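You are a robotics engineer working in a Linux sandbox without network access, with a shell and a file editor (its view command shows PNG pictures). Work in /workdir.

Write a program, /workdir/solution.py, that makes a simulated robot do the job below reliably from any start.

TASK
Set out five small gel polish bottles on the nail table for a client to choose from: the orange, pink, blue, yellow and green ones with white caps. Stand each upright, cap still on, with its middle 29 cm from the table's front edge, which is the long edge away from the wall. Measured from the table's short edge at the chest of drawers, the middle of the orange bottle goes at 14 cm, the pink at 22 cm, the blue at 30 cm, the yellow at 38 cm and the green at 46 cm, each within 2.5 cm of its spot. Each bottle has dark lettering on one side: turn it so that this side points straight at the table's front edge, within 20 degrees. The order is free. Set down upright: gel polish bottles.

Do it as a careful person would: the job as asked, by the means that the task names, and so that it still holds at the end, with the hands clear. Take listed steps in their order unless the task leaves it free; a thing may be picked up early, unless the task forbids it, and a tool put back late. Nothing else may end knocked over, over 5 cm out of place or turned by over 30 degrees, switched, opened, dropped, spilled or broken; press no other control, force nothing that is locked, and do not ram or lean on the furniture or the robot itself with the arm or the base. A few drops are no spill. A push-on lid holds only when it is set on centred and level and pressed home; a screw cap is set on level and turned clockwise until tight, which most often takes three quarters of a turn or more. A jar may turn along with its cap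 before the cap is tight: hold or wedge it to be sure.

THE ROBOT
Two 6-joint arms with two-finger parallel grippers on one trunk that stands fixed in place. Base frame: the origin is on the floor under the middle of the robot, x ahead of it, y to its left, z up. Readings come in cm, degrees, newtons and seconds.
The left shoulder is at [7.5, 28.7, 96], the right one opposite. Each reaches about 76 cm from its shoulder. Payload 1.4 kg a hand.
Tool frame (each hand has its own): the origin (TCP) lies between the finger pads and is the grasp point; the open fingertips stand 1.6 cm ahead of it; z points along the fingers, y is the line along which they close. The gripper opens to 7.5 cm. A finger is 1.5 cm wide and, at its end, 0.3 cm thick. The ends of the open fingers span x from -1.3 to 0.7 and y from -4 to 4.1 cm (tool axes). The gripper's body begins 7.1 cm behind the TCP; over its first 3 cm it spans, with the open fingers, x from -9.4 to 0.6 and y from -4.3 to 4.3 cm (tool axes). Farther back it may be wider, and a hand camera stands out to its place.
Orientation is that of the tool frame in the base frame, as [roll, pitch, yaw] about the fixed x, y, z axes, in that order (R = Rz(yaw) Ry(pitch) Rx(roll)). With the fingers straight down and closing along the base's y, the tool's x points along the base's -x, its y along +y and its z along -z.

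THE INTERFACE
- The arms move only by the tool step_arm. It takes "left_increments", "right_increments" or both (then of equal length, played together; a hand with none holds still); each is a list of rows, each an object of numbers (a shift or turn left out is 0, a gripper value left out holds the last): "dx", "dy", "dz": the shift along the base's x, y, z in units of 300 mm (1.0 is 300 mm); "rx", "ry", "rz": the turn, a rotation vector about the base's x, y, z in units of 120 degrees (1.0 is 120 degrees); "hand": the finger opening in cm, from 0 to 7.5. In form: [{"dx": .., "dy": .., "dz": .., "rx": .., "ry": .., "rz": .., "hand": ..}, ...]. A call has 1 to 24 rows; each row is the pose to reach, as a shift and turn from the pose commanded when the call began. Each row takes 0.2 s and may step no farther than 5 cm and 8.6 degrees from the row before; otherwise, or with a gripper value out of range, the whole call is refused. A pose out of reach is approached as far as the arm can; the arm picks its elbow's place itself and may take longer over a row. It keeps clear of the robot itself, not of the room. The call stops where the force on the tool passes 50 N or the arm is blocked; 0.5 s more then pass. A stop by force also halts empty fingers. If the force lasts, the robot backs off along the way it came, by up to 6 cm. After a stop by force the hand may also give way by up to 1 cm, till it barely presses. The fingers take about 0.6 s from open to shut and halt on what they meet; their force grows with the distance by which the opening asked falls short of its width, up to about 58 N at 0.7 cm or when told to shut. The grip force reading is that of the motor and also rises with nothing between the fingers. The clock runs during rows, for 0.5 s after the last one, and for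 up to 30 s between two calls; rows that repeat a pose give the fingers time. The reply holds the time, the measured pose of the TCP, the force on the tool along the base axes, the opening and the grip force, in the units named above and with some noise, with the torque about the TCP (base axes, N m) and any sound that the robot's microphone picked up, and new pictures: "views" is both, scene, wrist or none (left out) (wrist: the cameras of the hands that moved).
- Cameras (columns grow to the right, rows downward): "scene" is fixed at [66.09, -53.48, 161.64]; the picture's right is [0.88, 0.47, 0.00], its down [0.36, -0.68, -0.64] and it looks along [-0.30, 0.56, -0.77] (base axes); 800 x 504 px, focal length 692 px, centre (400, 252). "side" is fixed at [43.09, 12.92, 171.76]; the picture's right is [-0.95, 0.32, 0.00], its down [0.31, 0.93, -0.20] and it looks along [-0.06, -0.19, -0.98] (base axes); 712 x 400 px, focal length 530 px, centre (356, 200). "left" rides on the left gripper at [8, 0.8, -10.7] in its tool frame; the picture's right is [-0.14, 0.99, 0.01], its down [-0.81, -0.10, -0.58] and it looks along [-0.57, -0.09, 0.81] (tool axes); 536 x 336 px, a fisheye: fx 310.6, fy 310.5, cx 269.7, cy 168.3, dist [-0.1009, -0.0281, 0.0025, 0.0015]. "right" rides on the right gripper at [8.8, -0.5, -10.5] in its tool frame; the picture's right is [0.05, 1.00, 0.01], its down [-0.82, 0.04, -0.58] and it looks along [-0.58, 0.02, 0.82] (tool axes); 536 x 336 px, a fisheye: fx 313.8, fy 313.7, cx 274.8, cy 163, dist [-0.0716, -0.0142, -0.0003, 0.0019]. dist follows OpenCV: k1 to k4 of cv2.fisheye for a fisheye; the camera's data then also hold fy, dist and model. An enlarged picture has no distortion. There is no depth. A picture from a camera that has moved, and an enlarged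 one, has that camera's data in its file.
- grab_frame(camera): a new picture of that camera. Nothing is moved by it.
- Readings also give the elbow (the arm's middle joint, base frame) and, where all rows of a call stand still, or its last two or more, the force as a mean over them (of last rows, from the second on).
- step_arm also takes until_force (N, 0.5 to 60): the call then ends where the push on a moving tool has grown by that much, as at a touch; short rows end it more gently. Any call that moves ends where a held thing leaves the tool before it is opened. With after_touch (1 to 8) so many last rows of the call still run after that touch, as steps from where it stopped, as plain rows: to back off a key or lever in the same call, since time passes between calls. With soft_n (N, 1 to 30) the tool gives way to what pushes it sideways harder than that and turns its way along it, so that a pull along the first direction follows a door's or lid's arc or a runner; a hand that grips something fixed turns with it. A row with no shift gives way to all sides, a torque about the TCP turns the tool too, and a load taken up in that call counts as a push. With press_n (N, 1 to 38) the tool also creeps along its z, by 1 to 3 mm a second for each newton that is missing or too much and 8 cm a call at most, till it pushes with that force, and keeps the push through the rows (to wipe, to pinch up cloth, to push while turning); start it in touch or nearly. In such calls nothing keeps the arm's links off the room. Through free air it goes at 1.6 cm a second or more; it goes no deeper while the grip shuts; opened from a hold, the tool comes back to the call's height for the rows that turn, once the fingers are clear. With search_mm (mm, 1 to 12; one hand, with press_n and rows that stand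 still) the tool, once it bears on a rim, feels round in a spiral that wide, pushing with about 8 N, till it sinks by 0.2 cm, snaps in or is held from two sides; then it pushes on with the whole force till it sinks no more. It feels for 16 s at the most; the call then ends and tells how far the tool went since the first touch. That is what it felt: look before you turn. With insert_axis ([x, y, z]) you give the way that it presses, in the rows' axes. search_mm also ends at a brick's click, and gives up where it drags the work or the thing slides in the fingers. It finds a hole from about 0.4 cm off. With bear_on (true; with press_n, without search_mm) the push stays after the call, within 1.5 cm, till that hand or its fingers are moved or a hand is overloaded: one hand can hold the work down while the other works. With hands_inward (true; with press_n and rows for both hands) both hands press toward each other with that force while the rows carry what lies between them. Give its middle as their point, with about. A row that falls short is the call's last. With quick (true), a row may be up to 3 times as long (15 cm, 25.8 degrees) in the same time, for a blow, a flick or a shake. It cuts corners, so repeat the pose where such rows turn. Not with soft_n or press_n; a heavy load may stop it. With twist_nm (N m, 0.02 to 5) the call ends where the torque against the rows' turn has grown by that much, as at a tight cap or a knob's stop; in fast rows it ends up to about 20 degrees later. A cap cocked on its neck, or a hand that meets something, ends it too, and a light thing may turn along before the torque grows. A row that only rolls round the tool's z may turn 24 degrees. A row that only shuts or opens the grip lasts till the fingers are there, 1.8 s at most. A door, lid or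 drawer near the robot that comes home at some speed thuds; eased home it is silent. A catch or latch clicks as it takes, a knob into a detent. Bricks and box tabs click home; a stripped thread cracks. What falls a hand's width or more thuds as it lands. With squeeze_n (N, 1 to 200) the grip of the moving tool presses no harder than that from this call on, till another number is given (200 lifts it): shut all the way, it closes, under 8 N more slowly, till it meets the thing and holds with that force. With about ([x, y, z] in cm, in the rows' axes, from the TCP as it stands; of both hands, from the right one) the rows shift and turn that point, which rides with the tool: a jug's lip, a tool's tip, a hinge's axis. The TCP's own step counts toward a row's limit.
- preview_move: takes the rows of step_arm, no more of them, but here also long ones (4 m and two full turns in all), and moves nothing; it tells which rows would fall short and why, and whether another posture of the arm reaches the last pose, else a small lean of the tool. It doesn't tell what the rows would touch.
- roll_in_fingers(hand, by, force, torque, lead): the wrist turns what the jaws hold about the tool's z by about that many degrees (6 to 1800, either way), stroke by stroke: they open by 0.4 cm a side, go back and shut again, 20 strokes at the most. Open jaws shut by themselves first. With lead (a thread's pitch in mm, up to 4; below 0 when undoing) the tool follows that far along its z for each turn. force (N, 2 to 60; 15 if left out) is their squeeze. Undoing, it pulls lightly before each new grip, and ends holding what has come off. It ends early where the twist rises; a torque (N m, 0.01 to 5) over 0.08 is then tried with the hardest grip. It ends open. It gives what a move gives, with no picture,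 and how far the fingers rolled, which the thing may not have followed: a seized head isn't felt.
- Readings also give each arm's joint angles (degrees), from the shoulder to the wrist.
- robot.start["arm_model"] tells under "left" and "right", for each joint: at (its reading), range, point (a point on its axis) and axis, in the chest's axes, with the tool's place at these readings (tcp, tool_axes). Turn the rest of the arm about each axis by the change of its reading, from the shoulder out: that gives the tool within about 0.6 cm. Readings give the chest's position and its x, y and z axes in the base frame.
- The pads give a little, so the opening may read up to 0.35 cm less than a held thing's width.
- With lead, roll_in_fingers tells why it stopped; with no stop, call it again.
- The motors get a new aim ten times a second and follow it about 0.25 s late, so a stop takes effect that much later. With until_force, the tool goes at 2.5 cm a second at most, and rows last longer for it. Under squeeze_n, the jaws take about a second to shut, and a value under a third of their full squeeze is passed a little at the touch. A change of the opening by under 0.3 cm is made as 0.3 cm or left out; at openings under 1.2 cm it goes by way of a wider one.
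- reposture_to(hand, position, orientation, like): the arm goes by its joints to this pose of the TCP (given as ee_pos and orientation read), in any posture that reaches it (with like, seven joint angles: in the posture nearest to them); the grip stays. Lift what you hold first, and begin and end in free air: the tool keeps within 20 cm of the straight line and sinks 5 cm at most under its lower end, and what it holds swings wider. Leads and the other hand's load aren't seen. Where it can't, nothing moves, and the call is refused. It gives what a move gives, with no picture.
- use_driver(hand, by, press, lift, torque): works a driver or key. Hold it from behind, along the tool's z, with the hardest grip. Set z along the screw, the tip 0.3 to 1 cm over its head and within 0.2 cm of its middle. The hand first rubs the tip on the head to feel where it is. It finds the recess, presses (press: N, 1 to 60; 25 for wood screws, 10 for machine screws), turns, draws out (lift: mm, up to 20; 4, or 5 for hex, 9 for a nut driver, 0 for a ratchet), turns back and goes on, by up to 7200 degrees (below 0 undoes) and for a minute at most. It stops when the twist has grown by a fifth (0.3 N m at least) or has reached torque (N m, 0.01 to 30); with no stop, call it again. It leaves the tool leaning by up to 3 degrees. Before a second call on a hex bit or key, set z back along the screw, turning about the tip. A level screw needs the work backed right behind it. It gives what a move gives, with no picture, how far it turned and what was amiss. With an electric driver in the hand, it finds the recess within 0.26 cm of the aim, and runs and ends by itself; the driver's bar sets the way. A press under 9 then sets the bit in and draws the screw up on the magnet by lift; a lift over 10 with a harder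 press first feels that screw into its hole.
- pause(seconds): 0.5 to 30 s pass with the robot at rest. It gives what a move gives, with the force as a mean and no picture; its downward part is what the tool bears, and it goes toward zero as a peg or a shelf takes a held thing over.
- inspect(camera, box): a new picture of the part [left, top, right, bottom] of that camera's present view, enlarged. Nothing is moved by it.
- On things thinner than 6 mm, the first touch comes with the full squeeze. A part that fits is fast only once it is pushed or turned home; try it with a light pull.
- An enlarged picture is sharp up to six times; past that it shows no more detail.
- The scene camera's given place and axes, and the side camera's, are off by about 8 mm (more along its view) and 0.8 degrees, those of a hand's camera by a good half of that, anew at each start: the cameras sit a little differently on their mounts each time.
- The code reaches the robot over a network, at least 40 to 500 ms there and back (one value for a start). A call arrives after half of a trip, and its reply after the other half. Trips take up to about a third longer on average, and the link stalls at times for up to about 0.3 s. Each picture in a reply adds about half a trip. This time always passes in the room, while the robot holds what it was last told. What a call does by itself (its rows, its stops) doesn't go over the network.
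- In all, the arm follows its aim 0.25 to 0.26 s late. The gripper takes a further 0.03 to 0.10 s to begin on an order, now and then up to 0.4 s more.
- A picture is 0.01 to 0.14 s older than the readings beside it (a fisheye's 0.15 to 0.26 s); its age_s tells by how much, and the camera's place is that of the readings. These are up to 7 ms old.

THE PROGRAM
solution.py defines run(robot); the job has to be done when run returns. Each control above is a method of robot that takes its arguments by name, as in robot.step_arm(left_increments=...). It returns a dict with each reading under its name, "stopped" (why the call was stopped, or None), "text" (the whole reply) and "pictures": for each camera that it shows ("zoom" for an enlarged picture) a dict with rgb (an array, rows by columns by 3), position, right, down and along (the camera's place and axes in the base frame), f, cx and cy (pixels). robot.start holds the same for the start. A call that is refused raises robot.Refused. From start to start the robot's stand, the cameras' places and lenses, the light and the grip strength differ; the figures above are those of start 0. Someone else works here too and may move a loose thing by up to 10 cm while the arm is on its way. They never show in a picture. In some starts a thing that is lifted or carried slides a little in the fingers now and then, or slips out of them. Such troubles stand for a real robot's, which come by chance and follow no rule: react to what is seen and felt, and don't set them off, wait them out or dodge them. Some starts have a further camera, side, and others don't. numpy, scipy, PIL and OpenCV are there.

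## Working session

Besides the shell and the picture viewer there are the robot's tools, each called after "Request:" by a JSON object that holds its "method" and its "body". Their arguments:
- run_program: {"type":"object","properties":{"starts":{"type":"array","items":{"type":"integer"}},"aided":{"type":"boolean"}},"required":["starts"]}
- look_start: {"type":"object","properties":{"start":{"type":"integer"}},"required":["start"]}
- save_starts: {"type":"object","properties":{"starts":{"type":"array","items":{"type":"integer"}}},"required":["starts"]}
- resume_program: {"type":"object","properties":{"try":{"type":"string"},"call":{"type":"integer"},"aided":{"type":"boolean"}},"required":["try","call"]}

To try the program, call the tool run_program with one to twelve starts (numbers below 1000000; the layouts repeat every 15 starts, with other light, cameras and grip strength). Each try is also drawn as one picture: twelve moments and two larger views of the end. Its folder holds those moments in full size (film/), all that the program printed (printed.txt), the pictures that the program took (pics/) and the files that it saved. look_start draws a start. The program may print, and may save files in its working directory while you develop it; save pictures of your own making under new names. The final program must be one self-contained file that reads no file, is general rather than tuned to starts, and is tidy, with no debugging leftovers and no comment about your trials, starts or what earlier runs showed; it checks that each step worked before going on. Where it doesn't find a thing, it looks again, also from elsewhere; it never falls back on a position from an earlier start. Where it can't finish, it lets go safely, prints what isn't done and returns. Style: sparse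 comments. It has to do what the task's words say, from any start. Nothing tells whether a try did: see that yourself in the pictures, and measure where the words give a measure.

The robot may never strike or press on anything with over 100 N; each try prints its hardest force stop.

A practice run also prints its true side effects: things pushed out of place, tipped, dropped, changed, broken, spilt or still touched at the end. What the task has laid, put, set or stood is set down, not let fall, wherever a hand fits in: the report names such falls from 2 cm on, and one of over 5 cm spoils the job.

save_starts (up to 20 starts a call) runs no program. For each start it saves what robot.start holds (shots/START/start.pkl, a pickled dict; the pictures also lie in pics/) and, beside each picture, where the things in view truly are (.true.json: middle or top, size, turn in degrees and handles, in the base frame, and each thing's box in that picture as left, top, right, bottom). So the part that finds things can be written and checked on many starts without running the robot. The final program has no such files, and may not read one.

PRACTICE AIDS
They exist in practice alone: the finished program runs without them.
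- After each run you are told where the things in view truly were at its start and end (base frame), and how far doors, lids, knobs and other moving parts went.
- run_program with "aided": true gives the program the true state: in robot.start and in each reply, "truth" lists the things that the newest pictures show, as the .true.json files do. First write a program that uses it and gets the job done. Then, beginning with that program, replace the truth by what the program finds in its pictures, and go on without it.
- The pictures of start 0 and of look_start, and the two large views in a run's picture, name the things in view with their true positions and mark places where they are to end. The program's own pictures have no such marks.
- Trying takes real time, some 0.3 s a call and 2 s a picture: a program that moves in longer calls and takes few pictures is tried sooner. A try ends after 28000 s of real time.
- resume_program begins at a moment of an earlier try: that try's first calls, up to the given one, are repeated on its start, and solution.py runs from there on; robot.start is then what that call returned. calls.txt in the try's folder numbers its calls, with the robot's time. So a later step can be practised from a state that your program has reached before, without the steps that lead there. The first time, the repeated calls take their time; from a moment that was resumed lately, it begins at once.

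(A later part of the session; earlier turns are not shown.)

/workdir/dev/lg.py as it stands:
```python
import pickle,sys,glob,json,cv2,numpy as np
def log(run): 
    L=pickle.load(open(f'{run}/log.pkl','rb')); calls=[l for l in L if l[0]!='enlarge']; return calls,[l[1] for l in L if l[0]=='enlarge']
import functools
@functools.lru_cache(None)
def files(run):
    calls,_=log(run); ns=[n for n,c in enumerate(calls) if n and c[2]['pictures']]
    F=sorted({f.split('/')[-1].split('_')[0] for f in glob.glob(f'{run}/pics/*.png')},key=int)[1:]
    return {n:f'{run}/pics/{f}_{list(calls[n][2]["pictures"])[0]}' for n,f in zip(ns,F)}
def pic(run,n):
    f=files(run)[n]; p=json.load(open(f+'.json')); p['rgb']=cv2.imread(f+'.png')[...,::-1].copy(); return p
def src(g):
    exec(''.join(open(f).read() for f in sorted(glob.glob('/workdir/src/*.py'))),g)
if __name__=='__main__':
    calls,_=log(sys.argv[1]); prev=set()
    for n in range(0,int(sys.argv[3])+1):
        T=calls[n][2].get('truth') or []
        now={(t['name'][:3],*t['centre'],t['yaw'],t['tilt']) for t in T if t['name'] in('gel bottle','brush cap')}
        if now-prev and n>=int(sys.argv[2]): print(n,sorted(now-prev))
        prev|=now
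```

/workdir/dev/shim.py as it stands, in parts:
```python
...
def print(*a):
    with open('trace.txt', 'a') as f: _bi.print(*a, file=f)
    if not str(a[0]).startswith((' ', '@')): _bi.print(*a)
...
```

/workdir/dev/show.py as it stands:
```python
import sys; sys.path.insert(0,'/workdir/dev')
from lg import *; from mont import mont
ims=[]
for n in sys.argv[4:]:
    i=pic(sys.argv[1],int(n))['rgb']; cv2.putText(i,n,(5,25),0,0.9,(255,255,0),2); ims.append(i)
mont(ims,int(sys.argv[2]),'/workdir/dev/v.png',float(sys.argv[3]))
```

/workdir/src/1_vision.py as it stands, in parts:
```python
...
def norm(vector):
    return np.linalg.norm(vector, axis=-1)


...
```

Request:
{"method": "run_program", "body": {"starts": [200,201,202,203,204,205,206,207,208,209,210,211], "aided": true}}

```text
start 200: the program ran to its end; ended at 203 s after 189 calls; force stops 0; side effects: none; picture: runs/022_start200/film.png
truly, at the start (base frame, cm): gel bottle middle [39.1, -13.1, 79.0], turned -30.0 degrees; nail table top [67.7, 47.1, 76.7], turned -90.0 degrees; gel bottle middle [37.0, -5.1, 79.0], turned -160.0 degrees; gel bottle middle [39.0, 2.9, 79.0], turned -145.0 degrees; gel bottle middle [36.9, 10.9, 79.0], turned -140.0 degrees; gel bottle middle [38.9, 18.9, 79.0], turned -40.0 degrees; brush cap middle [36.9, 10.9, 80.5], turned -140.0 degrees; brush cap middle [38.9, 18.9, 80.5], turned -40.0 degrees; brush cap middle [39.0, 2.9, 80.5], turned -145.0 degrees; brush cap middle [39.8, 29.9, 80.5], turned 90.0 degrees; gel bottle middle [39.8, 29.9, 79.0], turned 90.0 degrees; brush cap middle [37.0, -5.1, 80.5], turned -160.0 degrees; brush cap middle [39.1, -13.1, 80.5], turned -30.0 degrees; worn emery board middle [58.3, 23.8, 76.9],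 turned -2.0 degrees; thirty second key middle [64.9, 10.6, 85.4], slid to -0.0 (shut 0.0, open 0.2); wax picker pencil middle [58.8, 26.7, 77.1], turned 1.0 degrees
truly, at the end (base frame, cm): gel bottle middle [51.2, -13.6, 79.0], turned -88.0 degrees; nail table top [67.7, 47.1, 76.7], turned -90.0 degrees; gel bottle middle [51.6, -5.3, 79.0], turned -88.0 degrees; gel bottle middle [51.1, 2.5, 79.0], turned -91.0 degrees; gel bottle middle [51.3, 10.5, 79.0], turned -91.0 degrees; gel bottle middle [51.1, 18.7, 79.0], turned -93.0 degrees; brush cap middle [39.8, 29.9, 80.5], turned 90.0 degrees; gel bottle middle [39.8, 29.9, 79.0], turned 90.0 degrees; brush cap middle [51.1, 18.7, 80.5], turned -93.0 degrees; brush cap middle [51.2, -13.6, 80.5], turned -88.0 degrees; brush cap middle [51.3, 10.5, 80.5], turned -91.0 degrees; brush cap middle [51.6, -5.3, 80.5], turned -88.0 degrees; brush cap middle [51.1, 2.5, 80.5], turned -91.0 degrees; worn emery board middle [58.3, 23.8, 76.9], turned -2.0 degrees; wax picker pencil middle [58.8, 26.7, 77.1], turned 1.0 degrees; rhinestone wheel cover middle [58.9, 40.1, 77.8], turned to 178.6 degrees (shut 0.0, open 360.0)
truly, parts that move: thirty second key slides from 0 (shut) to 2 (open) mm: -0 at the start, -0 to -0 on the way, -0 at the end; rhinestone wheel cover turns from 0 (shut) to 360 (open) degrees: 178.6 at the start, 178.6 to 178.6 on the way, 178.6 at the end; sixty second key slides from 0 (shut) to 2 (open) mm: -0 at the start, -0 to -0 on the way, -0 at the end; ninety second key slides from 0 (shut) to 2 (open) mm: -0 at the start, -0 to -0 on the way, -0 at the end; curing lamp drawer slides from 0 (shut) to 100 (open) mm: 0 at the start, 0 to 0 on the way, 0 at the end; tweezer arm turns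 from 0 (shut) to 3 (open) degrees: -0 at the start, -0 to -0 on the way, -0 at the end
All five bottles stand on their spots with the lettering to the front.

start 201: the program ran to its end; ended at 184 s after 178 calls; force stops 0; side effects: none; picture: runs/022_start201/film.png
truly, at the start (base frame, cm): gel bottle middle [38.3, -14.3, 80.0], turned -35.0 degrees; nail table top [72.8, 44.0, 77.7], turned -95.0 degrees; gel bottle middle [37.0, -6.0, 80.0], turned -165.0 degrees; gel bottle middle [39.7, 1.9, 80.0], turned -150.0 degrees; gel bottle middle [38.4, 10.2, 80.0], turned -145.0 degrees; gel bottle middle [41.1, 18.1, 80.0], turned -45.0 degrees; brush cap middle [38.4, 10.2, 81.6], turned -145.0 degrees; brush cap middle [41.1, 18.1, 81.6], turned -45.0 degrees; brush cap middle [39.7, 1.9, 81.6], turned -150.0 degrees; brush cap middle [37.0, -6.0, 81.6], turned -165.0 degrees; brush cap middle [43.0, 29.2, 81.6], turned 85.0 degrees; gel bottle middle [43.0, 29.2, 80.0], turned 85.0 degrees; brush cap middle [38.3, -14.3, 81.6], turned -35.0 degrees; thirty second key middle [66.7, 7.3, 86.6], slid to -0.0 (shut 0.0, open 0.2); worn emery board middle [61.2, 21.3, 77.9], turned -7.0 degrees; sixty second key middle [66.3, 3.2, 86.6], slid to -0.0 (shut 0.0, open 0.2)
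truly, at the end (base frame, cm): gel bottle middle [49.8, -16.6, 80.0], turned -91.0 degrees; nail table top [72.8, 44.0, 77.7], turned -95.0 degrees; gel bottle middle [51.5, -8.1, 80.0], turned -91.0 degrees; gel bottle middle [51.7, -0.9, 80.0], turned -95.0 degrees; gel bottle middle [52.4, 7.0, 80.0], turned -96.0 degrees; gel bottle middle [53.0, 15.3, 80.0], turned -97.0 degrees; brush cap middle [43.0, 29.2, 81.6], turned 85.0 degrees; gel bottle middle [43.0, 29.2, 80.0], turned 85.0 degrees; brush cap middle [49.8, -16.6, 81.6], turned -91.0 degrees; brush cap middle [53.0, 15.3, 81.6], turned -97.0 degrees; brush cap middle [51.5, -8.1, 81.6], turned -91.0 degrees; brush cap middle [52.4, 7.0, 81.6], turned -96.0 degrees; brush cap middle [51.7, -0.9, 81.6], turned -95.0 degrees; worn emery board middle [61.2, 21.3, 77.9], turned -7.0 degrees; wax picker pencil middle [62.0, 24.2, 78.1], turned -4.0 degrees
truly, parts that move: thirty second key slides from 0 (shut) to 2 (open) mm: -0 at the start, -0 to -0 on the way, -0 at the end; sixty second key slides from 0 (shut) to 2 (open) mm: -0 at the start, -0 to -0 on the way, -0 at the end; ninety second key slides from 0 (shut) to 2 (open) mm: -0 at the start, -0 to -0 on the way, -0 at the end; curing lamp drawer slides from 0 (shut) to 102 (open) mm: 0 at the start, 0 to 0 on the way, 0 at the end
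All five bottles stand on their spots with the lettering to the front.

start 202: the program ran to its end; ended at 323 s after 228 calls; force stops 0; side effects: none; picture: runs/022_start202/film.png
truly, at the start (base frame, cm): gel bottle middle [42.8, -17.1, 77.6], turned -35.0 degrees; nail table top [76.4, 40.4, 75.4], turned -95.0 degrees; gel bottle middle [41.4, -8.9, 77.6], turned -165.0 degrees; gel bottle middle [44.1, -1.1, 77.6], turned -150.0 degrees; gel bottle middle [42.7, 7.0, 77.6], turned -145.0 degrees; gel bottle middle [45.3, 14.8, 77.6], turned -45.0 degrees; brush cap middle [42.7, 7.0, 79.2], turned -145.0 degrees; brush cap middle [45.3, 14.8, 79.2], turned -45.0 degrees; brush cap middle [44.1, -1.1, 79.2], turned -150.0 degrees; brush cap middle [47.2, 25.7, 79.2], turned 85.0 degrees; brush cap middle [41.4, -8.9, 79.2], turned -165.0 degrees; gel bottle middle [47.2, 25.7, 77.6], turned 85.0 degrees; brush cap middle [42.8, -17.1, 79.2], turned -35.0 degrees; wax picker pencil middle [63.1, 21.4, 75.8], turned -3.0 degrees; worn emery board middle [65.1, 18.1, 75.6], turned -7.0 degrees; thirty second key middle [70.6, 4.3, 84.1], slid to -0.0 (shut 0.0, open 0.2)
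truly, at the end (base frame, cm): gel bottle middle [55.0, -18.7, 77.6], turned -94.0 degrees; nail table top [76.4, 40.4, 75.4], turned -95.0 degrees; gel bottle middle [56.0, -10.5, 77.6], turned -94.0 degrees; gel bottle middle [56.4, -3.0, 77.6], turned -94.0 degrees; gel bottle middle [56.4, 4.7, 77.6], turned -95.0 degrees; gel bottle middle [57.9, 12.5, 77.6], turned -97.0 degrees; brush cap middle [47.2, 25.7, 79.2], turned 85.0 degrees; gel bottle middle [47.2, 25.7, 77.6], turned 85.0 degrees; brush cap middle [55.0, -18.7, 79.2], turned -94.0 degrees; brush cap middle [56.0, -10.5, 79.2], turned -94.0 degrees; brush cap middle [57.9, 12.5, 79.2], turned -97.0 degrees; brush cap middle [56.4, 4.7, 79.2], turned -95.0 degrees; brush cap middle [56.4, -3.0, 79.2], turned -94.0 degrees; wax picker pencil middle [63.1, 21.4, 75.8], turned -3.0 degrees
truly, parts that move: thirty second key slides from 0 (shut) to 2 (open) mm: -0 at the start, -0 to -0 on the way, -0 at the end; tweezer arm turns from 0 (shut) to 3 (open) degrees: -0 at the start, -0 to -0 on the way, -0 at the end; sixty second key slides from 0 (shut) to 2 (open) mm: -0 at the start, -0 to -0 on the way, -0 at the end; ninety second key slides from 0 (shut) to 2 (open) mm: -0 at the start, -0 to -0 on the way, -0 at the end; curing lamp drawer slides from 0 (shut) to 100 (open) mm: 0 at the start, 0 to 0 on the way, 0 at the end
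All five bottles stand on their spots with the lettering to the front.

start 203: the program ran to its end; ended at 223 s after 198 calls; force stops 0; side effects: none; picture: runs/022_start203/film.png
truly, at the start (base frame, cm): gel bottle middle [36.7, -17.5, 78.4], turned -35.0 degrees; nail table top [70.8, 39.7, 76.2], turned -95.0 degrees; gel bottle middle [35.4, -9.4, 78.4], turned -165.0 degrees; gel bottle middle [38.1, -1.6, 78.4], turned -150.0 degrees; gel bottle middle [36.8, 6.6, 78.4], turned -145.0 degrees; gel bottle middle [39.5, 14.4, 78.4], turned -45.0 degrees; brush cap middle [35.4, -9.4, 80.0], turned -165.0 degrees; brush cap middle [36.7, -17.5, 80.0], turned -35.0 degrees; brush cap middle [36.8, 6.6, 80.0], turned -145.0 degrees; brush cap middle [39.5, 14.4, 80.0], turned -45.0 degrees; brush cap middle [38.1, -1.6, 80.0], turned -150.0 degrees; brush cap middle [41.5, 25.2, 80.0], turned 85.0 degrees; gel bottle middle [41.5, 25.2, 78.4], turned 85.0 degrees; ninety second key middle [63.9, -4.4, 84.9], slid to -0.0 (shut 0.0, open 0.2); sixty second key middle [64.3, -0.4, 84.9], slid to -0.0 (shut 0.0, open 0.2); worn emery board middle [59.3, 17.4, 76.4], turned -7.0 degrees
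truly, at the end (base frame, cm): gel bottle middle [48.3, -19.8, 78.4], turned -94.0 degrees; nail table top [70.8, 39.7, 76.2], turned -95.0 degrees; gel bottle middle [49.5, -11.9, 78.4], turned -94.0 degrees; gel bottle middle [50.3, -3.9, 78.4], turned -94.0 degrees; gel bottle middle [51.0, 4.0, 78.4], turned -92.0 degrees; gel bottle middle [51.3, 12.2, 78.4], turned -94.0 degrees; brush cap middle [41.5, 25.2, 80.0], turned 85.0 degrees; gel bottle middle [41.5, 25.2, 78.4], turned 85.0 degrees; brush cap middle [48.3, -19.8, 80.0], turned -94.0 degrees; brush cap middle [49.5, -11.9, 80.0], turned -94.0 degrees; brush cap middle [51.3, 12.2, 80.0], turned -94.0 degrees; brush cap middle [50.3, -3.9, 80.0], turned -94.0 degrees; brush cap middle [51.0, 4.0, 80.0], turned -92.0 degrees; worn emery board middle [59.3, 17.4, 76.4], turned -7.0 degrees; wax picker pencil middle [60.1, 20.3, 76.6], turned -4.0 degrees; rhinestone wheel cover middle [61.5, 33.6, 77.3], turned to 193.6 degrees (shut 0.0, open 360.0)
truly, parts that move: ninety second key slides from 0 (shut) to 2 (open) mm: -0 at the start, -0 to -0 on the way, -0 at the end; sixty second key slides from 0 (shut) to 2 (open) mm: -0 at the start, -0 to -0 on the way, -0 at the end; rhinestone wheel cover turns from 0 (shut) to 360 (open) degrees: 193.6 at the start, 193.6 to 193.6 on the way, 193.6 at the end; thirty second key slides from 0 (shut) to 2 (open) mm: -0 at the start, -0 to -0 on the way, -0 at the end; curing lamp drawer slides from 0 (shut) to 100 (open) mm: 0 at the start, 0 to 0 on the way, 0 at the end; tweezer arm turns from 0 (shut) to 3 (open) degrees: -0 at the start, -0 to -0 on the way, -0 at the end
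All five bottles stand on their spots with the lettering to the front.

start 204: the program ran to its end; ended at 231 s after 184 calls; force stops 0; side effects: none; picture: runs/022_start204/film.png
truly, at the start (base frame, cm): gel bottle middle [40.6, -11.8, 78.5], turned -24.0 degrees; nail table top [63.6, 50.7, 76.2], turned -84.0 degrees; gel bottle middle [37.8, -4.0, 78.5], turned -154.0 degrees; gel bottle middle [39.0, 4.1, 78.5], turned -139.0 degrees; gel bottle middle [36.3, 11.9, 78.5], turned -134.0 degrees; gel bottle middle [37.5, 20.1, 78.5], turned -34.0 degrees; brush cap middle [37.5, 20.1, 80.0], turned -34.0 degrees; brush cap middle [36.3, 11.9, 80.0], turned -134.0 degrees; brush cap middle [37.4, 31.1, 80.0], turned 96.0 degrees; brush cap middle [39.0, 4.1, 80.0], turned -139.0 degrees; gel bottle middle [37.4, 31.1, 78.5], turned 96.0 degrees; brush cap middle [37.8, -4.0, 80.0], turned -154.0 degrees; brush cap middle [40.6, -11.8, 80.0], turned -24.0 degrees; worn emery board middle [56.4, 26.7, 76.4], turned 4.0 degrees; thirty second key middle [64.2, 14.1, 84.9], slid to -0.0 (shut 0.0, open 0.2); wax picker pencil middle [56.6, 29.7, 76.6], turned 7.0 degrees
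truly, at the end (base frame, cm): gel bottle middle [52.9, -11.2, 78.5], turned -83.0 degrees; nail table top [63.6, 50.7, 76.2], turned -84.0 degrees; gel bottle middle [52.5, -3.0, 78.5], turned -84.0 degrees; gel bottle middle [51.1, 3.9, 78.5], turned -85.0 degrees; gel bottle middle [50.5, 12.0, 78.5], turned -85.0 degrees; gel bottle middle [50.1, 20.3, 78.5], turned -86.0 degrees; brush cap middle [37.4, 31.1, 80.0], turned 96.0 degrees; gel bottle middle [37.4, 31.1, 78.5], turned 96.0 degrees; brush cap middle [50.1, 20.3, 80.0], turned -86.0 degrees; brush cap middle [50.5, 12.0, 80.0], turned -85.0 degrees; brush cap middle [52.9, -11.2, 80.0], turned -83.0 degrees; brush cap middle [51.1, 3.9, 80.0], turned -85.0 degrees; worn emery board middle [56.4, 26.7, 76.4], turned 4.0 degrees; wax picker pencil middle [56.6, 29.7, 76.6], turned 7.0 degrees; brush cap middle [52.5, -3.0, 80.0], turned -84.0 degrees; rhinestone wheel cover middle [55.7, 42.9, 77.3], turned to 26.9 degrees (shut 0.0, open 360.0)
truly, parts that move: thirty second key slides from 0 (shut) to 2 (open) mm: -0 at the start, -0 to -0 on the way, -0 at the end; rhinestone wheel cover turns from 0 (shut) to 360 (open) degrees: 26.9 at the start, 26.9 to 26.9 on the way, 26.9 at the end; sixty second key slides from 0 (shut) to 2 (open) mm: -0 at the start, -0 to -0 on the way, -0 at the end; ninety second key slides from 0 (shut) to 2 (open) mm: -0 at the start, -0 to -0 on the way, -0 at the end; curing lamp drawer slides from 0 (shut) to 100 (open) mm: 0 at the start, 0 to 0 on the way, 0 at the end
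All five bottles stand on their spots with the lettering to the front.

start 205: the program ran to its end; ended at 316 s after 237 calls; force stops 0; side effects: none; picture: runs/022_start205/film.png
truly, at the start (base frame, cm): gel bottle middle [43.7, -19.1, 78.1], turned -30.0 degrees; nail table top [72.3, 41.1, 75.9], turned -90.0 degrees; gel bottle middle [41.6, -11.1, 78.1], turned -160.0 degrees; gel bottle middle [43.6, -3.1, 78.1], turned -145.0 degrees; gel bottle middle [41.5, 4.9, 78.1], turned -140.0 degrees; gel bottle middle [43.4, 12.9, 78.1], turned -40.0 degrees; brush cap middle [43.7, -19.1, 79.7], turned -30.0 degrees; brush cap middle [41.5, 4.9, 79.7], turned -140.0 degrees; brush cap middle [43.4, 12.9, 79.7], turned -40.0 degrees; brush cap middle [41.6, -11.1, 79.7], turned -160.0 degrees; brush cap middle [44.4, 23.9, 79.7], turned 90.0 degrees; brush cap middle [43.6, -3.1, 79.7], turned -145.0 degrees; gel bottle middle [44.4, 23.9, 78.1], turned 90.0 degrees; worn emery board middle [62.9, 17.9, 76.1], turned -2.0 degrees; wax picker pencil middle [63.4, 20.8, 76.2], turned 1.0 degrees; thirty second key middle [69.5, 4.6, 84.6], slid to -0.0 (shut 0.0, open 0.2)
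truly, at the end (base frame, cm): gel bottle middle [55.4, -20.1, 78.1], turned -87.0 degrees; nail table top [72.3, 41.1, 75.9], turned -90.0 degrees; gel bottle middle [56.5, -12.2, 78.1], turned -87.0 degrees; gel bottle middle [55.1, -3.6, 78.1], turned -88.0 degrees; gel bottle middle [55.4, 3.3, 78.1], turned -90.0 degrees; gel bottle middle [55.2, 11.5, 78.1], turned -90.0 degrees; brush cap middle [44.4, 23.9, 79.7], turned 90.0 degrees; gel bottle middle [44.4, 23.9, 78.1], turned 90.0 degrees; brush cap middle [55.4, -20.1, 79.7], turned -87.0 degrees; brush cap middle [55.2, 11.5, 79.7], turned -90.0 degrees; brush cap middle [56.5, -12.2, 79.7], turned -87.0 degrees; brush cap middle [55.1, -3.6, 79.7], turned -88.0 degrees; brush cap middle [55.4, 3.3, 79.7], turned -90.0 degrees; rhinestone wheel cover middle [63.7, 34.1, 77.0], turned to 354.0 degrees (shut 0.0, open 360.0); rhinestone wheel middle [63.6, 34.1, 76.7], turned -90.0 degrees
truly, parts that move: thirty second key slides from 0 (shut) to 2 (open) mm: -0 at the start, -0 to -0 on the way, -0 at the end; ninety second key slides from 0 (shut) to 2 (open) mm: -0 at the start, -0 to -0 on the way, -0 at the end; sixty second key slides from 0 (shut) to 2 (open) mm: -0 at the start, -0 to -0 on the way, -0 at the end; rhinestone wheel cover turns from 0 (shut) to 360 (open) degrees: 354 at the start, 354 to 354 on the way, 354 at the end; tweezer arm turns from 0 (shut) to 3 (open) degrees: -0 at the start, -0 to -0 on the way, -0 at the end; curing lamp drawer slides from 0 (shut) to 100 (open) mm: 0 at the start, 0 to 0 on the way, 0 at the end
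All five bottles stand on their spots with the lettering to the front.

start 206: the program ran to its end; ended at 264 s after 183 calls; force stops 0; side effects: none; picture: runs/022_start206/film.png
truly, at the start (base frame, cm): gel bottle middle [41.3, -10.1, 78.6], turned -26.0 degrees; nail table top [65.8, 51.9, 76.3], turned -86.0 degrees; gel bottle middle [38.7, -2.2, 78.6], turned -156.0 degrees; gel bottle middle [40.1, 5.9, 78.6], turned -141.0 degrees; gel bottle middle [37.5, 13.7, 78.6], turned -136.0 degrees; gel bottle middle [38.9, 21.9, 78.6], turned -36.0 degrees; brush cap middle [37.5, 13.7, 80.1], turned -136.0 degrees; brush cap middle [38.9, 21.9, 80.1], turned -36.0 degrees; brush cap middle [40.1, 5.9, 80.1], turned -141.0 degrees; brush cap middle [39.1, 32.9, 80.1], turned 94.0 degrees; brush cap middle [38.7, -2.2, 80.1], turned -156.0 degrees; gel bottle middle [39.1, 32.9, 78.6], turned 94.0 degrees; brush cap middle [41.3, -10.1, 80.1], turned -26.0 degrees; worn emery board middle [58.0, 28.1, 76.5], turned 2.0 degrees; thirty second key middle [65.5, 15.3, 85.0], slid to -0.0 (shut 0.0, open 0.2); sixty second key middle [65.8, 11.3, 85.0], slid to -0.0 (shut 0.0, open 0.2)
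truly, at the end (base frame, cm): gel bottle middle [53.7, -10.0, 78.6], turned -85.0 degrees; nail table top [65.8, 51.9, 76.3], turned -86.0 degrees; gel bottle middle [53.5, -1.7, 78.6], turned -86.0 degrees; gel bottle middle [52.7, 5.4, 78.6], turned -84.0 degrees; gel bottle middle [52.4, 13.5, 78.6], turned -84.0 degrees; gel bottle middle [50.8, 21.6, 78.6], turned -85.0 degrees; brush cap middle [39.1, 32.9, 80.1], turned 94.0 degrees; gel bottle middle [39.1, 32.9, 78.6], turned 94.0 degrees; brush cap middle [50.8, 21.6, 80.1], turned -85.0 degrees; brush cap middle [52.4, 13.5, 80.1], turned -84.0 degrees; brush cap middle [53.7, -10.0, 80.1], turned -85.0 degrees; brush cap middle [52.7, 5.4, 80.1], turned -84.0 degrees; worn emery board middle [58.0, 28.1, 76.5], turned 2.0 degrees; wax picker pencil middle [58.3, 31.0, 76.7], turned 5.0 degrees; brush cap middle [53.5, -1.7, 80.1], turned -86.0 degrees; rhinestone wheel cover middle [57.6, 44.2, 77.4], turned to 152.6 degrees (shut 0.0, open 360.0)
truly, parts that move: thirty second key slides from 0 (shut) to 2 (open) mm: -0 at the start, -0 to -0 on the way, -0 at the end; sixty second key slides from 0 (shut) to 2 (open) mm: -0 at the start, -0 to -0 on the way, -0 at the end; rhinestone wheel cover turns from 0 (shut) to 360 (open) degrees: 152.6 at the start, 152.6 to 152.6 on the way, 152.6 at the end; ninety second key slides from 0 (shut) to 2 (open) mm: -0 at the start, -0 to -0 on the way, -0 at the end; tweezer arm turns from 0 (shut) to 3 (open) degrees: -0 at the start, -0 to -0 on the way, -0 at the end; curing lamp drawer slides from 0 (shut) to 100 (open) mm: 0 at the start, 0 to 0 on the way, 0 at the end
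All five bottles stand on their spots with the lettering to the front.

start 207: the program ran to its end; ended at 198 s after 184 calls; force stops 0; side effects: none; picture: runs/022_start207/film.png
truly, at the start (base frame, cm): gel bottle middle [41.2, -13.9, 78.0], turned -35.0 degrees; nail table top [75.3, 43.4, 75.8], turned -95.0 degrees; gel bottle middle [39.9, -5.7, 78.0], turned -165.0 degrees; gel bottle middle [42.6, 2.1, 78.0], turned -150.0 degrees; gel bottle middle [41.3, 10.2, 78.0], turned -145.0 degrees; gel bottle middle [44.0, 18.0, 78.0], turned -45.0 degrees; brush cap middle [41.3, 10.2, 79.6], turned -145.0 degrees; brush cap middle [42.6, 2.1, 79.6], turned -150.0 degrees; brush cap middle [44.0, 18.0, 79.6], turned -45.0 degrees; brush cap middle [39.9, -5.7, 79.6], turned -165.0 degrees; brush cap middle [45.9, 28.9, 79.6], turned 85.0 degrees; brush cap middle [41.2, -13.9, 79.6], turned -35.0 degrees; gel bottle middle [45.9, 28.9, 78.0], turned 85.0 degrees
truly, at the end (base frame, cm): gel bottle middle [53.3, -15.9, 78.0], turned -95.0 degrees; nail table top [75.3, 43.4, 75.8], turned -95.0 degrees; gel bottle middle [54.3, -7.9, 78.0], turned -95.0 degrees; gel bottle middle [55.0, -0.5, 78.0], turned -94.0 degrees; gel bottle middle [55.4, 7.6, 78.0], turned -93.0 degrees; gel bottle middle [56.0, 15.8, 78.0], turned -95.0 degrees; brush cap middle [45.9, 28.9, 79.6], turned 85.0 degrees; gel bottle middle [45.9, 28.9, 78.0], turned 85.0 degrees; brush cap middle [53.3, -15.9, 79.6], turned -95.0 degrees; brush cap middle [56.0, 15.8, 79.6], turned -95.0 degrees; brush cap middle [54.3, -7.9, 79.6], turned -95.0 degrees; brush cap middle [55.4, 7.6, 79.6], turned -93.0 degrees; brush cap middle [55.0, -0.5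, 79.6], turned -94.0 degrees; wax picker pencil middle [62.5, 24.4, 76.1], turned -4.0 degrees
truly, parts that move: thirty second key slides from 0 (shut) to 2 (open) mm: -0 at the start, -0 to -0 on the way, -0 at the end; sixty second key slides from 0 (shut) to 2 (open) mm: -0 at the start, -0 to -0 on the way, -0 at the end; tweezer arm turns from 0 (shut) to 3 (open) degrees: -0 at the start, -0 to -0 on the way, -0 at the end; ninety second key slides from 0 (shut) to 2 (open) mm: -0 at the start, -0 to -0 on the way, -0 at the end; curing lamp drawer slides from 0 (shut) to 100 (open) mm: 0 at the start, 0 to 0 on the way, 0 at the end
All five bottles stand on their spots with the lettering to the front.

start 208: the program ran to its end; ended at 229 s after 193 calls; force stops 0; side effects: none; picture: runs/022_start208/film.png
truly, at the start (base frame, cm): gel bottle middle [40.8, -8.3, 77.3], turned -26.0 degrees; nail table top [64.8, 52.6, 75.1], turned -86.0 degrees; gel bottle middle [38.3, -0.6, 77.3], turned -156.0 degrees; gel bottle middle [39.7, 7.3, 77.3], turned -141.0 degrees; gel bottle middle [37.1, 15.0, 77.3], turned -136.0 degrees; gel bottle middle [38.5, 23.0, 77.3], turned -36.0 degrees; brush cap middle [37.1, 15.0, 78.8], turned -136.0 degrees; brush cap middle [38.5, 23.0, 78.8], turned -36.0 degrees; brush cap middle [39.7, 7.3, 78.8], turned -141.0 degrees; brush cap middle [38.3, -0.6, 78.8], turned -156.0 degrees; brush cap middle [38.6, 33.9, 78.8], turned 94.0 degrees; gel bottle middle [38.6, 33.9, 77.3], turned 94.0 degrees; brush cap middle [40.8, -8.3, 78.8], turned -26.0 degrees; thirty second key middle [64.6, 16.6, 83.6], slid to -0.0 (shut 0.0, open 0.1); sixty second key middle [64.9, 12.7, 83.6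], slid to -0.0 (shut 0.0, open 0.1); worn emery board middle [57.2, 29.2, 75.3], turned 2.0 degrees
truly, at the end (base frame, cm): gel bottle middle [53.3, -7.9, 77.3], turned -84.0 degrees; nail table top [64.8, 52.6, 75.1], turned -86.0 degrees; gel bottle middle [53.0, 0.5, 77.3], turned -83.0 degrees; gel bottle middle [51.8, 7.2, 77.3], turned -86.0 degrees; gel bottle middle [51.3, 15.3, 77.3], turned -87.0 degrees; gel bottle middle [51.0, 23.6, 77.3], turned -87.0 degrees; brush cap middle [38.6, 33.9, 78.8], turned 94.0 degrees; gel bottle middle [38.6, 33.9, 77.3], turned 94.0 degrees; brush cap middle [51.0, 23.6, 78.8], turned -87.0 degrees; brush cap middle [51.3, 15.3, 78.8], turned -87.0 degrees; brush cap middle [51.8, 7.2, 78.8], turned -86.0 degrees; brush cap middle [53.3, -7.9, 78.8], turned -84.0 degrees; worn emery board middle [57.2, 29.2, 75.3], turned 2.0 degrees; wax picker pencil middle [57.5, 32.1, 75.5], turned 5.0 degrees; brush cap middle [53.0, 0.5, 78.8], turned -83.0 degrees; thirty second key middle [64.6, 16.6, 83.6], slid to -0.0 (shut 0.0, open 0.1)
truly, parts that move: thirty second key slides from 0 (shut) to 1 (open) mm: -0 at the start, -0 to -0 on the way, -0 at the end; sixty second key slides from 0 (shut) to 1 (open) mm: -0 at the start, -0 to -0 on the way, -0 at the end; ninety second key slides from 0 (shut) to 1 (open) mm: -0 at the start, -0 to -0 on the way, -0 at the end; curing lamp drawer slides from 0 (shut) to 98 (open) mm: 0 at the start, 0 to 0 on the way, 0 at the end; tweezer arm turns from 0 (shut) to 3 (open) degrees: -0 at the start, -0 to -0 on the way, -0 at the end
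All five bottles stand on their spots with the lettering to the front.

start 209: the program ran to its end; ended at 227 s after 218 calls; force stops 0; side effects: none; picture: runs/022_start209/film.png
truly, at the start (base frame, cm): gel bottle middle [42.4, -13.9, 79.2], turned -35.0 degrees; nail table top [76.1, 43.6, 77.0], turned -95.0 degrees; gel bottle middle [41.0, -5.7, 79.2], turned -165.0 degrees; gel bottle middle [43.7, 2.1, 79.2], turned -150.0 degrees; gel bottle middle [42.3, 10.2, 79.2], turned -145.0 degrees; gel bottle middle [45.0, 18.0, 79.2], turned -45.0 degrees; brush cap middle [42.4, -13.9, 80.8], turned -35.0 degrees; brush cap middle [42.3, 10.2, 80.8], turned -145.0 degrees; brush cap middle [41.0, -5.7, 80.8], turned -165.0 degrees; brush cap middle [45.0, 18.0, 80.8], turned -45.0 degrees; brush cap middle [43.7, 2.1, 80.8], turned -150.0 degrees; brush cap middle [46.8, 28.9, 80.8], turned 85.0 degrees; gel bottle middle [46.8, 28.9, 79.2], turned 85.0 degrees; worn emery board middle [64.8, 21.3, 77.2], turned -7.0 degrees; thirty second key middle [70.2, 7.5, 85.7], slid to -0.0 (shut 0.0, open 0.2); sixty second key middle [69.9, 3.5, 85.7], slid to -0.0 (shut 0.0, open 0.2)
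truly, at the end (base frame, cm): gel bottle middle [53.9, -15.7, 79.2], turned -94.0 degrees; nail table top [76.1, 43.6, 77.0], turned -95.0 degrees; gel bottle middle [54.6, -8.0, 79.2], turned -95.0 degrees; gel bottle middle [55.5, -0.4, 79.2], turned -92.0 degrees; gel bottle middle [56.0, 7.6, 79.2], turned -93.0 degrees; gel bottle middle [56.3, 15.8, 79.2], turned -94.0 degrees; brush cap middle [46.8, 28.9, 80.8], turned 85.0 degrees; gel bottle middle [46.8, 28.9, 79.2], turned 85.0 degrees; brush cap middle [53.9, -15.7, 80.8], turned -94.0 degrees; brush cap middle [56.3, 15.8, 80.8], turned -94.0 degrees; brush cap middle [54.6, -8.0, 80.8], turned -95.0 degrees; brush cap middle [56.0, 7.6, 80.8], turned -93.0 degrees; brush cap middle [55.5, -0.4, 80.8], turned -92.0 degrees
truly, parts that move: thirty second key slides from 0 (shut) to 2 (open) mm: -0 at the start, -0 to -0 on the way, -0 at the end; sixty second key slides from 0 (shut) to 2 (open) mm: -0 at the start, -0 to -0 on the way, -0 at the end; ninety second key slides from 0 (shut) to 2 (open) mm: -0 at the start, -0 to -0 on the way, -0 at the end; tweezer arm turns from 0 (shut) to 3 (open) degrees: -0 at the start, -0 to -0 on the way, -0 at the end; curing lamp drawer slides from 0 (shut) to 100 (open) mm: 0 at the start, 0 to 0 on the way, 0 at the end
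The yellow bottle slid in the fingers and is set down.
All five bottles stand on their spots with the lettering to the front.

start 210: the program ran to its end; ended at 233 s after 199 calls; force stops 0; side effects: none; picture: runs/022_start210/film.png
truly, at the start (base frame, cm): gel bottle middle [46.7, -16.6, 78.4], turned -26.0 degrees; nail table top [71.8, 45.2, 76.2], turned -86.0 degrees; gel bottle middle [44.1, -8.7, 78.4], turned -156.0 degrees; gel bottle middle [45.6, -0.6, 78.4], turned -141.0 degrees; gel bottle middle [43.1, 7.2, 78.4], turned -136.0 degrees; gel bottle middle [44.6, 15.4, 78.4], turned -36.0 degrees; brush cap middle [44.6, 15.4, 79.9], turned -36.0 degrees; brush cap middle [43.1, 7.2, 79.9], turned -136.0 degrees; brush cap middle [44.9, 26.4, 79.9], turned 94.0 degrees; brush cap middle [45.6, -0.6, 79.9], turned -141.0 degrees; gel bottle middle [44.9, 26.4, 78.4], turned 94.0 degrees; brush cap middle [44.1, -8.7, 79.9], turned -156.0 degrees; brush cap middle [46.7, -16.6, 79.9], turned -26.0 degrees; worn emery board middle [63.8, 21.4, 76.4], turned 2.0 degrees; wax picker pencil middle [64.1, 24.3, 76.5], turned 5.0 degrees; thirty second key middle [71.1, 8.5, 84.8], slid to -0.0 (shut 0.0, open 0.2)
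truly, at the end (base frame, cm): gel bottle middle [59.3, -17.0, 78.4], turned -85.0 degrees; nail table top [71.8, 45.2, 76.2], turned -86.0 degrees; gel bottle middle [58.8, -8.9, 78.4], turned -86.0 degrees; gel bottle middle [58.1, -1.0, 78.4], turned -87.0 degrees; gel bottle middle [57.6, 6.8, 78.4], turned -86.0 degrees; gel bottle middle [56.8, 15.1, 78.4], turned -87.0 degrees; brush cap middle [44.9, 26.4, 79.9], turned 94.0 degrees; gel bottle middle [44.9, 26.4, 78.4], turned 94.0 degrees; brush cap middle [56.8, 15.1, 79.9], turned -87.0 degrees; brush cap middle [59.3, -17.0, 79.9], turned -85.0 degrees; brush cap middle [58.8, -8.9, 79.9], turned -86.0 degrees; brush cap middle [57.6, 6.8, 79.9], turned -86.0 degrees
truly, parts that move: thirty second key slides from 0 (shut) to 2 (open) mm: -0 at the start, -0 to -0 on the way, -0 at the end; sixty second key slides from 0 (shut) to 2 (open) mm: -0 at the start, -0 to -0 on the way, -0 at the end; tweezer arm turns from 0 (shut) to 3 (open) degrees: -0 at the start, -0 to -0 on the way, -0 at the end; ninety second key slides from 0 (shut) to 2 (open) mm: -0 at the start, -0 to -0 on the way, -0 at the end; curing lamp drawer slides from 0 (shut) to 100 (open) mm: 0 at the start, 0 to 0 on the way, 0 at the end
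All five bottles stand on their spots with the lettering to the front.

start 211: the program ran to its end; ended at 234 s after 190 calls; force stops 0; side effects: none; picture: runs/022_start211/film.png
truly, at the start (base frame, cm): gel bottle middle [47.6, -14.8, 76.4], turned -26.0 degrees; nail table top [71.5, 46.3, 74.2], turned -86.0 degrees; gel bottle middle [45.1, -7.1, 76.4], turned -156.0 degrees; gel bottle middle [46.4, 0.9, 76.4], turned -141.0 degrees; gel bottle middle [43.8, 8.6, 76.4], turned -136.0 degrees; gel bottle middle [45.2, 16.6, 76.4], turned -36.0 degrees; brush cap middle [43.8, 8.6, 77.9], turned -136.0 degrees; brush cap middle [45.2, 16.6, 77.9], turned -36.0 degrees; brush cap middle [46.4, 0.9, 77.9], turned -141.0 degrees; brush cap middle [45.4, 27.5, 77.9], turned 94.0 degrees; brush cap middle [45.1, -7.1, 77.9], turned -156.0 degrees; gel bottle middle [45.4, 27.5, 76.4], turned 94.0 degrees; brush cap middle [47.6, -14.8, 77.9], turned -26.0 degrees; worn emery board middle [64.0, 22.8, 74.4], turned 2.0 degrees; thirty second key middle [71.4, 10.3, 82.8], slid to -0.0 (shut 0.0, open 0.1); wax picker pencil middle [64.2, 25.7, 74.6], turned 5.0 degrees
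truly, at the end (base frame, cm): gel bottle middle [60.2, -14.3, 76.4], turned -85.0 degrees; nail table top [71.5, 46.3, 74.2], turned -86.0 degrees; gel bottle middle [59.1, -6.3, 76.4], turned -86.0 degrees; gel bottle middle [59.2, 0.6, 76.4], turned -84.0 degrees; gel bottle middle [58.7, 8.7, 76.4], turned -84.0 degrees; gel bottle middle [57.6, 16.6, 76.4], turned -85.0 degrees; brush cap middle [45.4, 27.5, 77.9], turned 94.0 degrees; gel bottle middle [45.4, 27.5, 76.4], turned 94.0 degrees; brush cap middle [57.6, 16.6, 77.9], turned -85.0 degrees; brush cap middle [60.2, -14.3, 77.9], turned -85.0 degrees; brush cap middle [58.7, 8.7, 77.9], turned -84.0 degrees; brush cap middle [59.1, -6.3, 77.9], turned -86.0 degrees
truly, parts that move: thirty second key slides from 0 (shut) to 1 (open) mm: -0 at the start, -0 to -0 on the way, -0 at the end; sixty second key slides from 0 (shut) to 1 (open) mm: -0 at the start, -0 to -0 on the way, -0 at the end; tweezer arm turns from 0 (shut) to 3 (open) degrees: -0 at the start, -0 to -0 on the way, -0 at the end; ninety second key slides from 0 (shut) to 1 (open) mm: -0 at the start, -0 to -0 on the way, -0 at the end; curing lamp drawer slides from 0 (shut) to 98 (open) mm: 0 at the start, 0 to 0 on the way, 0 at the end
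All five bottles stand on their spots with the lettering to the front.
```

```bash
cd /workdir; python3 dev/ev.py runs/022_*; ls runs/022_start200
```

```text
022_start200 t 201.9 moves 5 k 1.000 ['size 1.014'] 0.1,0.4/2 0.6,0.7/2 0.1,0.5/-1 0.4,0.5/-1 0.3,0.7/-3
022_start201 t 183.3 moves 5 k 1.016 ['size 1.031'] -0.1,-0.0/4 0.9,0.6/4 0.5,-0.2/0 0.5,-0.3/-1 0.4,0.0/-2
022_start202 t 317.5 moves 6 k 1.000 ['size 1.022'] 0.3,0.4/1 0.7,0.6/1 0.5,0.2/1 -0.1,-0.2/0 0.7,-0.3/-2
022_start203 t 222.4 moves 5 k 1.000 ['size 1.025'] -0.2,-0.2/1 0.3,-0.2/1 0.4,-0.2/1 0.4,-0.3/3 0.0,-0.1/1
022_start204 t 229.4 moves 5 k 1.000 ['size 1.018'] 0.3,0.5/1 0.7,0.7/0 0.0,-0.3/-1 0.2,-0.2/-1 0.7,0.1/-2
022_start205 t 314.3 moves 6 k 1.000 ['size 1.025'] -0.3,-0.1/3 0.9,-0.2/3 -0.5,0.4/2 -0.1,-0.7/0 -0.2,-0.5/0
022_start206 t 261.6 moves 5 k 1.000 ['size 1.013'] 0.4,0.2/1 0.8,0.5/0 0.5,-0.4/2 0.9,-0.3/2 -0.1,-0.1/1
022_start207 t 197.3 moves 5 k 1.000 ['size 1.018'] 0.2,0.0/0 0.5,0.1/0 0.6,-0.5/1 0.3,-0.4/2 0.2,-0.1/0
022_start208 t 227.8 moves 5 k 0.983 ['size 1.008'] 0.3,0.3/2 0.6,0.7/3 -0.1,-0.5/0 0.0,-0.4/-1 0.4,-0.1/-1
022_start209 t 226.3 moves 6 k 1.000 ['size 1.024'] -0.4,0.1/1 -0.3,-0.1/0 0.0,-0.5/3 -0.1,-0.5/2 -0.5,-0.3/1
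      The yellow bottle slid in the fingers and is set down.
022_start210 t 231.6 moves 5 k 1.000 ['size 1.018'] 0.5,-0.2/1 0.6,-0.1/0 0.4,-0.2/-1 0.4,-0.4/0 0.2,-0.0/-1
022_start211 t 232.5 moves 5 k 0.984 ['size 1.007'] 0.3,0.3/0 -0.1,0.3/-1 0.5,-0.8/1 0.6,-0.7/1 0.2,-0.7/0
calls.txt
film
film.png
log.pkl
pics
printed.txt
solution.py
trace.txt
```

```bash
cd /workdir && for s in 202 205; do grep -E 'choose' runs/022_start$s/trace.txt | cut -c1-120; done; grep survey runs/022_start202/trace.txt | cut -c50-230; grep survey runs/022_start205/trace.txt | cut -c50-230;  cat > dev/jumps.py <<'E'
import sys; sys.path.insert(0,'/workdir/dev')
from lg import *
for run in sys.argv[1:]:
    calls,_=log(run); seen=[]; out=[]; F=0; tilt=0
    for n,c in enumerate(calls):
        r=c[2]
        if 'left_ee_pos' in r: H=[np.array(r[s+'_ee_pos']) for s in('left','right')]; F=max([F]+[np.linalg.norm(r[s+'_wrist_force']) for s in('left','right')])
        for t in r.get('truth') or []:
            if 'centre' not in t: continue
            p=np.array(t['centre']); old=[q for m,q in seen if m==t['name']]
            if t['name']=='gel bottle': tilt=max(tilt,t['tilt'])
            if n>12 and old and min(np.linalg.norm(p-q) for q in old)>0.5 and min(np.linalg.norm((p-h)[:2]) for h in H)>3.5 and t['name']!='brush cap': out.append((n,t['name'],t['centre']))
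            if not old or min(np.linalg.norm(p-q) for q in old)>0.05: seen.append((t['name'],p))
    print(run[5:],'maxF %.0f'%F,'max tilt',tilt,out[:4])
E
python3 dev/jumps.py runs/022_*
```

```text
@16 choose: green left [45.18 14.78 80.65 45.   25.  ] [56.87 13.11 80.65 -5.13 25.  ] [0. 0. 0.] 0.5 (0.3s)
@55 choose: orange right [ 43.02 -17.27  80.7   60.    25.  ] [ 54.66 -18.73  80.7   -0.19  25.  ] [0. 0. 0.] 0.5 (0.2s)
@91 choose: yellow left [ 42.71   7.57  80.66 -50.    35.  ] [56.42  5.22 80.66 -0.05 35.  ] [0. 0. 0.] 0.8 (0.2s)
@123 choose: pink right [ 41.49  -8.47  80.74 -40.    25.  ] [ 55.3  -10.99  80.74  29.97  25.  ] [0. 0. 0.] 0.8 (0.1s)
@161 choose: blue right [44.17 -1.29 80.77 60.   25.  ] [43.95 -0.87 80.77 -3.   25.  ] [0. 0. 0.] 0.5 (1.2s)
@196 choose: blue left [  44.64   -0.05   80.57 -110.     50.  ] [55.96 -2.88 80.57 15.62 50.  ] [0. 0. 0.] 4.2 (0.1s)
@19 choose: green left [42.54 12.91 81.62 50.   25.  ] [54.28 12.05 81.62 -0.26 25.  ] [0. 0. 0.] 0.4 (0.3s)
@59 choose: orange right [ 42.73 -19.24  81.63  60.    25.  ] [ 54.4  -19.96  81.63   0.29  25.  ] [0. 0. 0.] 0.5 (0.3s)
@95 choose: yellow left [ 40.66   5.58  81.57 -50.    30.  ] [54.38  4.04 81.57 -0.93 30.  ] [0. 0. 0.] 0.7 (0.2s)
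@132 choose: pink right [ 40.65 -10.52  81.64 -45.    25.  ] [ 54.44 -12.13  81.64  24.67  25.  ] [0. 0. 0.] 0.8 (0.1s)
@165 choose: blue right [42.76 -3.18 81.68 60.   25.  ] [42.53 -2.76 81.68 -3.   25.  ] [0. 0. 0.] 0.6 (1.2s)
@204 choose: blue left [  42.63   -2.5    81.44 -115.     45.  ] [54.5  -4.03 81.44 10.13 45.  ] [0. 0. 0.] 2.9 (0.1s)
2 orange[17.07 15.04] 60 pink[15.07 23.03] -70 blue[17.06 31.12] None? yellow[15.07 39.14] -50 green[17.07 47.19] 50 purple[18.1  58.22] None? (1.2s)
2 orange[17.04 15.03] 60 pink[15.05 23.  ] -70 blue[17.03 31.06] None? yellow[15.04 39.08] -50 green[29.79 45.77] -1 purple[18.06 58.14] None? (1.3s)
2 orange[29.4  14.33] -1 pink[15.03 23.01] -70 blue[17.02 31.04] None? yellow[15.04 39.07] -50 green[29.79 45.74] -1 purple[18.06 58.1 ] None? (1.4s)
22 orange[29.39 14.33] -1 pink[15.04 23.02] -70 blue[17.03 31.05] None? yellow[28.98 37.8 ] 0 green[29.78 45.75] -1 purple[18.06 58.1 ] None? (1.4s)
22 orange[29.38 14.34] -1 pink[29.71 22.61] -1 blue[17.02 31.05] None? yellow[28.98 37.79] 0 green[29.75 45.72] -1 purple[18.06 58.1 ] None? (1.5s)
22 orange[29.4  14.34] -1 pink[29.7 22.6] -1 blue[17.12 31.61] -126? yellow[28.98 37.8 ] 0 green[29.75 45.76] -1 purple[18.06 58.11] None? (1.5s)
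22 orange[29.39 14.34] -1 pink[29.7 22.6] -1 blue[29.54 30.1 ] 0 yellow[28.96 37.78] 0 green[29.74 45.75] -1 purple[18.06 58.1 ] None? (1.5s)
 orange[17.1 15.1] 60 pink[15.13 23.09] -70 blue[17.12 31.16] None? yellow[15.15 39.23] -49? green[17.1  47.23] 50 purple[18.13 58.25] None? (1.4s)
 orange[17.1  15.12] 60 pink[15.12 23.11] -70 blue[17.12 31.14] None? yellow[15.12 39.21] -49? green[28.88 45.65] -1 purple[18.13 58.23] None? (1.5s)
 orange[28.95 13.99] 0 pink[15.11 23.13] -70 blue[17.13 31.16] None? yellow[15.13 39.22] -49? green[28.88 45.67] -1 purple[18.13 58.23] None? (1.4s)
5 orange[28.94 14.  ] 0 pink[15.12 23.11] -70 blue[17.12 31.15] None? yellow[29.07 37.42] -1 green[28.87 45.65] -1 purple[18.13 58.22] None? (1.6s)
5 orange[28.94 14.  ] 0 pink[30.08 21.87] 0 blue[17.12 31.14] None? yellow[29.07 37.4 ] -1 green[28.86 45.64] -1 purple[18.12 58.2 ] None? (1.4s)
5 orange[28.96 14.01] 0 pink[30.11 21.9 ] 0 blue[16.64 31.16] -125? yellow[29.09 37.44] -1 green[28.88 45.67] -1 purple[18.14 58.26] None? (1.6s)
5 orange[28.96 14.01] 0 pink[30.1 21.9] 0 blue[28.68 30.56] 2 yellow[29.09 37.44] -1 green[28.86 45.68] -1 purple[18.13 58.25] None? (1.3s)
022_start200 maxF 8 max tilt 3 []
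022_start201 maxF 12 max tilt 2 []
022_start202 maxF 10 max tilt 4 []
022_start203 maxF 8 max tilt 5 []
022_start204 maxF 8 max tilt 3 []
022_start205 maxF 11 max tilt 7 []
022_start206 maxF 9 max tilt 3 []
022_start207 maxF 9 max tilt 2 []
022_start208 maxF 9 max tilt 5 []
022_start209 maxF 12 max tilt 4 []
022_start210 maxF 11 max tilt 4 []
022_start211 maxF 13 max tilt 4 []
```

```bash
cd /workdir && for s in 202 205; do grep -m3 -A1 -E 'enlarge: \S+ blue' runs/022_start$s/trace.txt | cut -c1-140; done; n=$(grep -m1 'enlarge: left blue' runs/022_start202/trace.txt | sed 's/@\([0-9]*\).*/\1/'); python3 dev/show.py runs/022_start202 3 0.8 5 $n
```

```text
@10 enlarge: right blue [44.57 -0.59 76.17] off [ 0.2   0.34 -0.14] misfit 0.019 0.86 (0.0s)
@10 read_lettering: False None rel False (0.0s)
@11 enlarge: side blue [44.29 -0.58 74.17] off [-0.08  0.35 -2.15] misfit 0.025 1.00 (0.0s)
@11 read_lettering: False None rel False (0.0s)
@12 enlarge: scene blue [44.43 -1.12 76.47] off [ 0.06 -0.18  0.15] misfit 0.025 1.00 (0.0s)
@12 read_lettering: False None rel False (0.0s)
@10 enlarge: right blue [43.   -2.56 77.22] off [ 0.13  0.25 -0.05] misfit 0.020 1.00 (0.0s)
@10 read_lettering: False None rel False (0.0s)
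@11 enlarge: side blue [42.63 -2.91 75.05] off [-0.24 -0.1  -2.22] misfit 0.013 1.00 (0.0s)
@11 read_lettering: False None rel False (0.0s)
@12 enlarge: scene blue [42.72 -2.5  76.68] off [-0.15  0.31 -0.58] misfit 0.027 1.00 (0.0s)
@12 read_lettering: False None rel False (0.0s)
```

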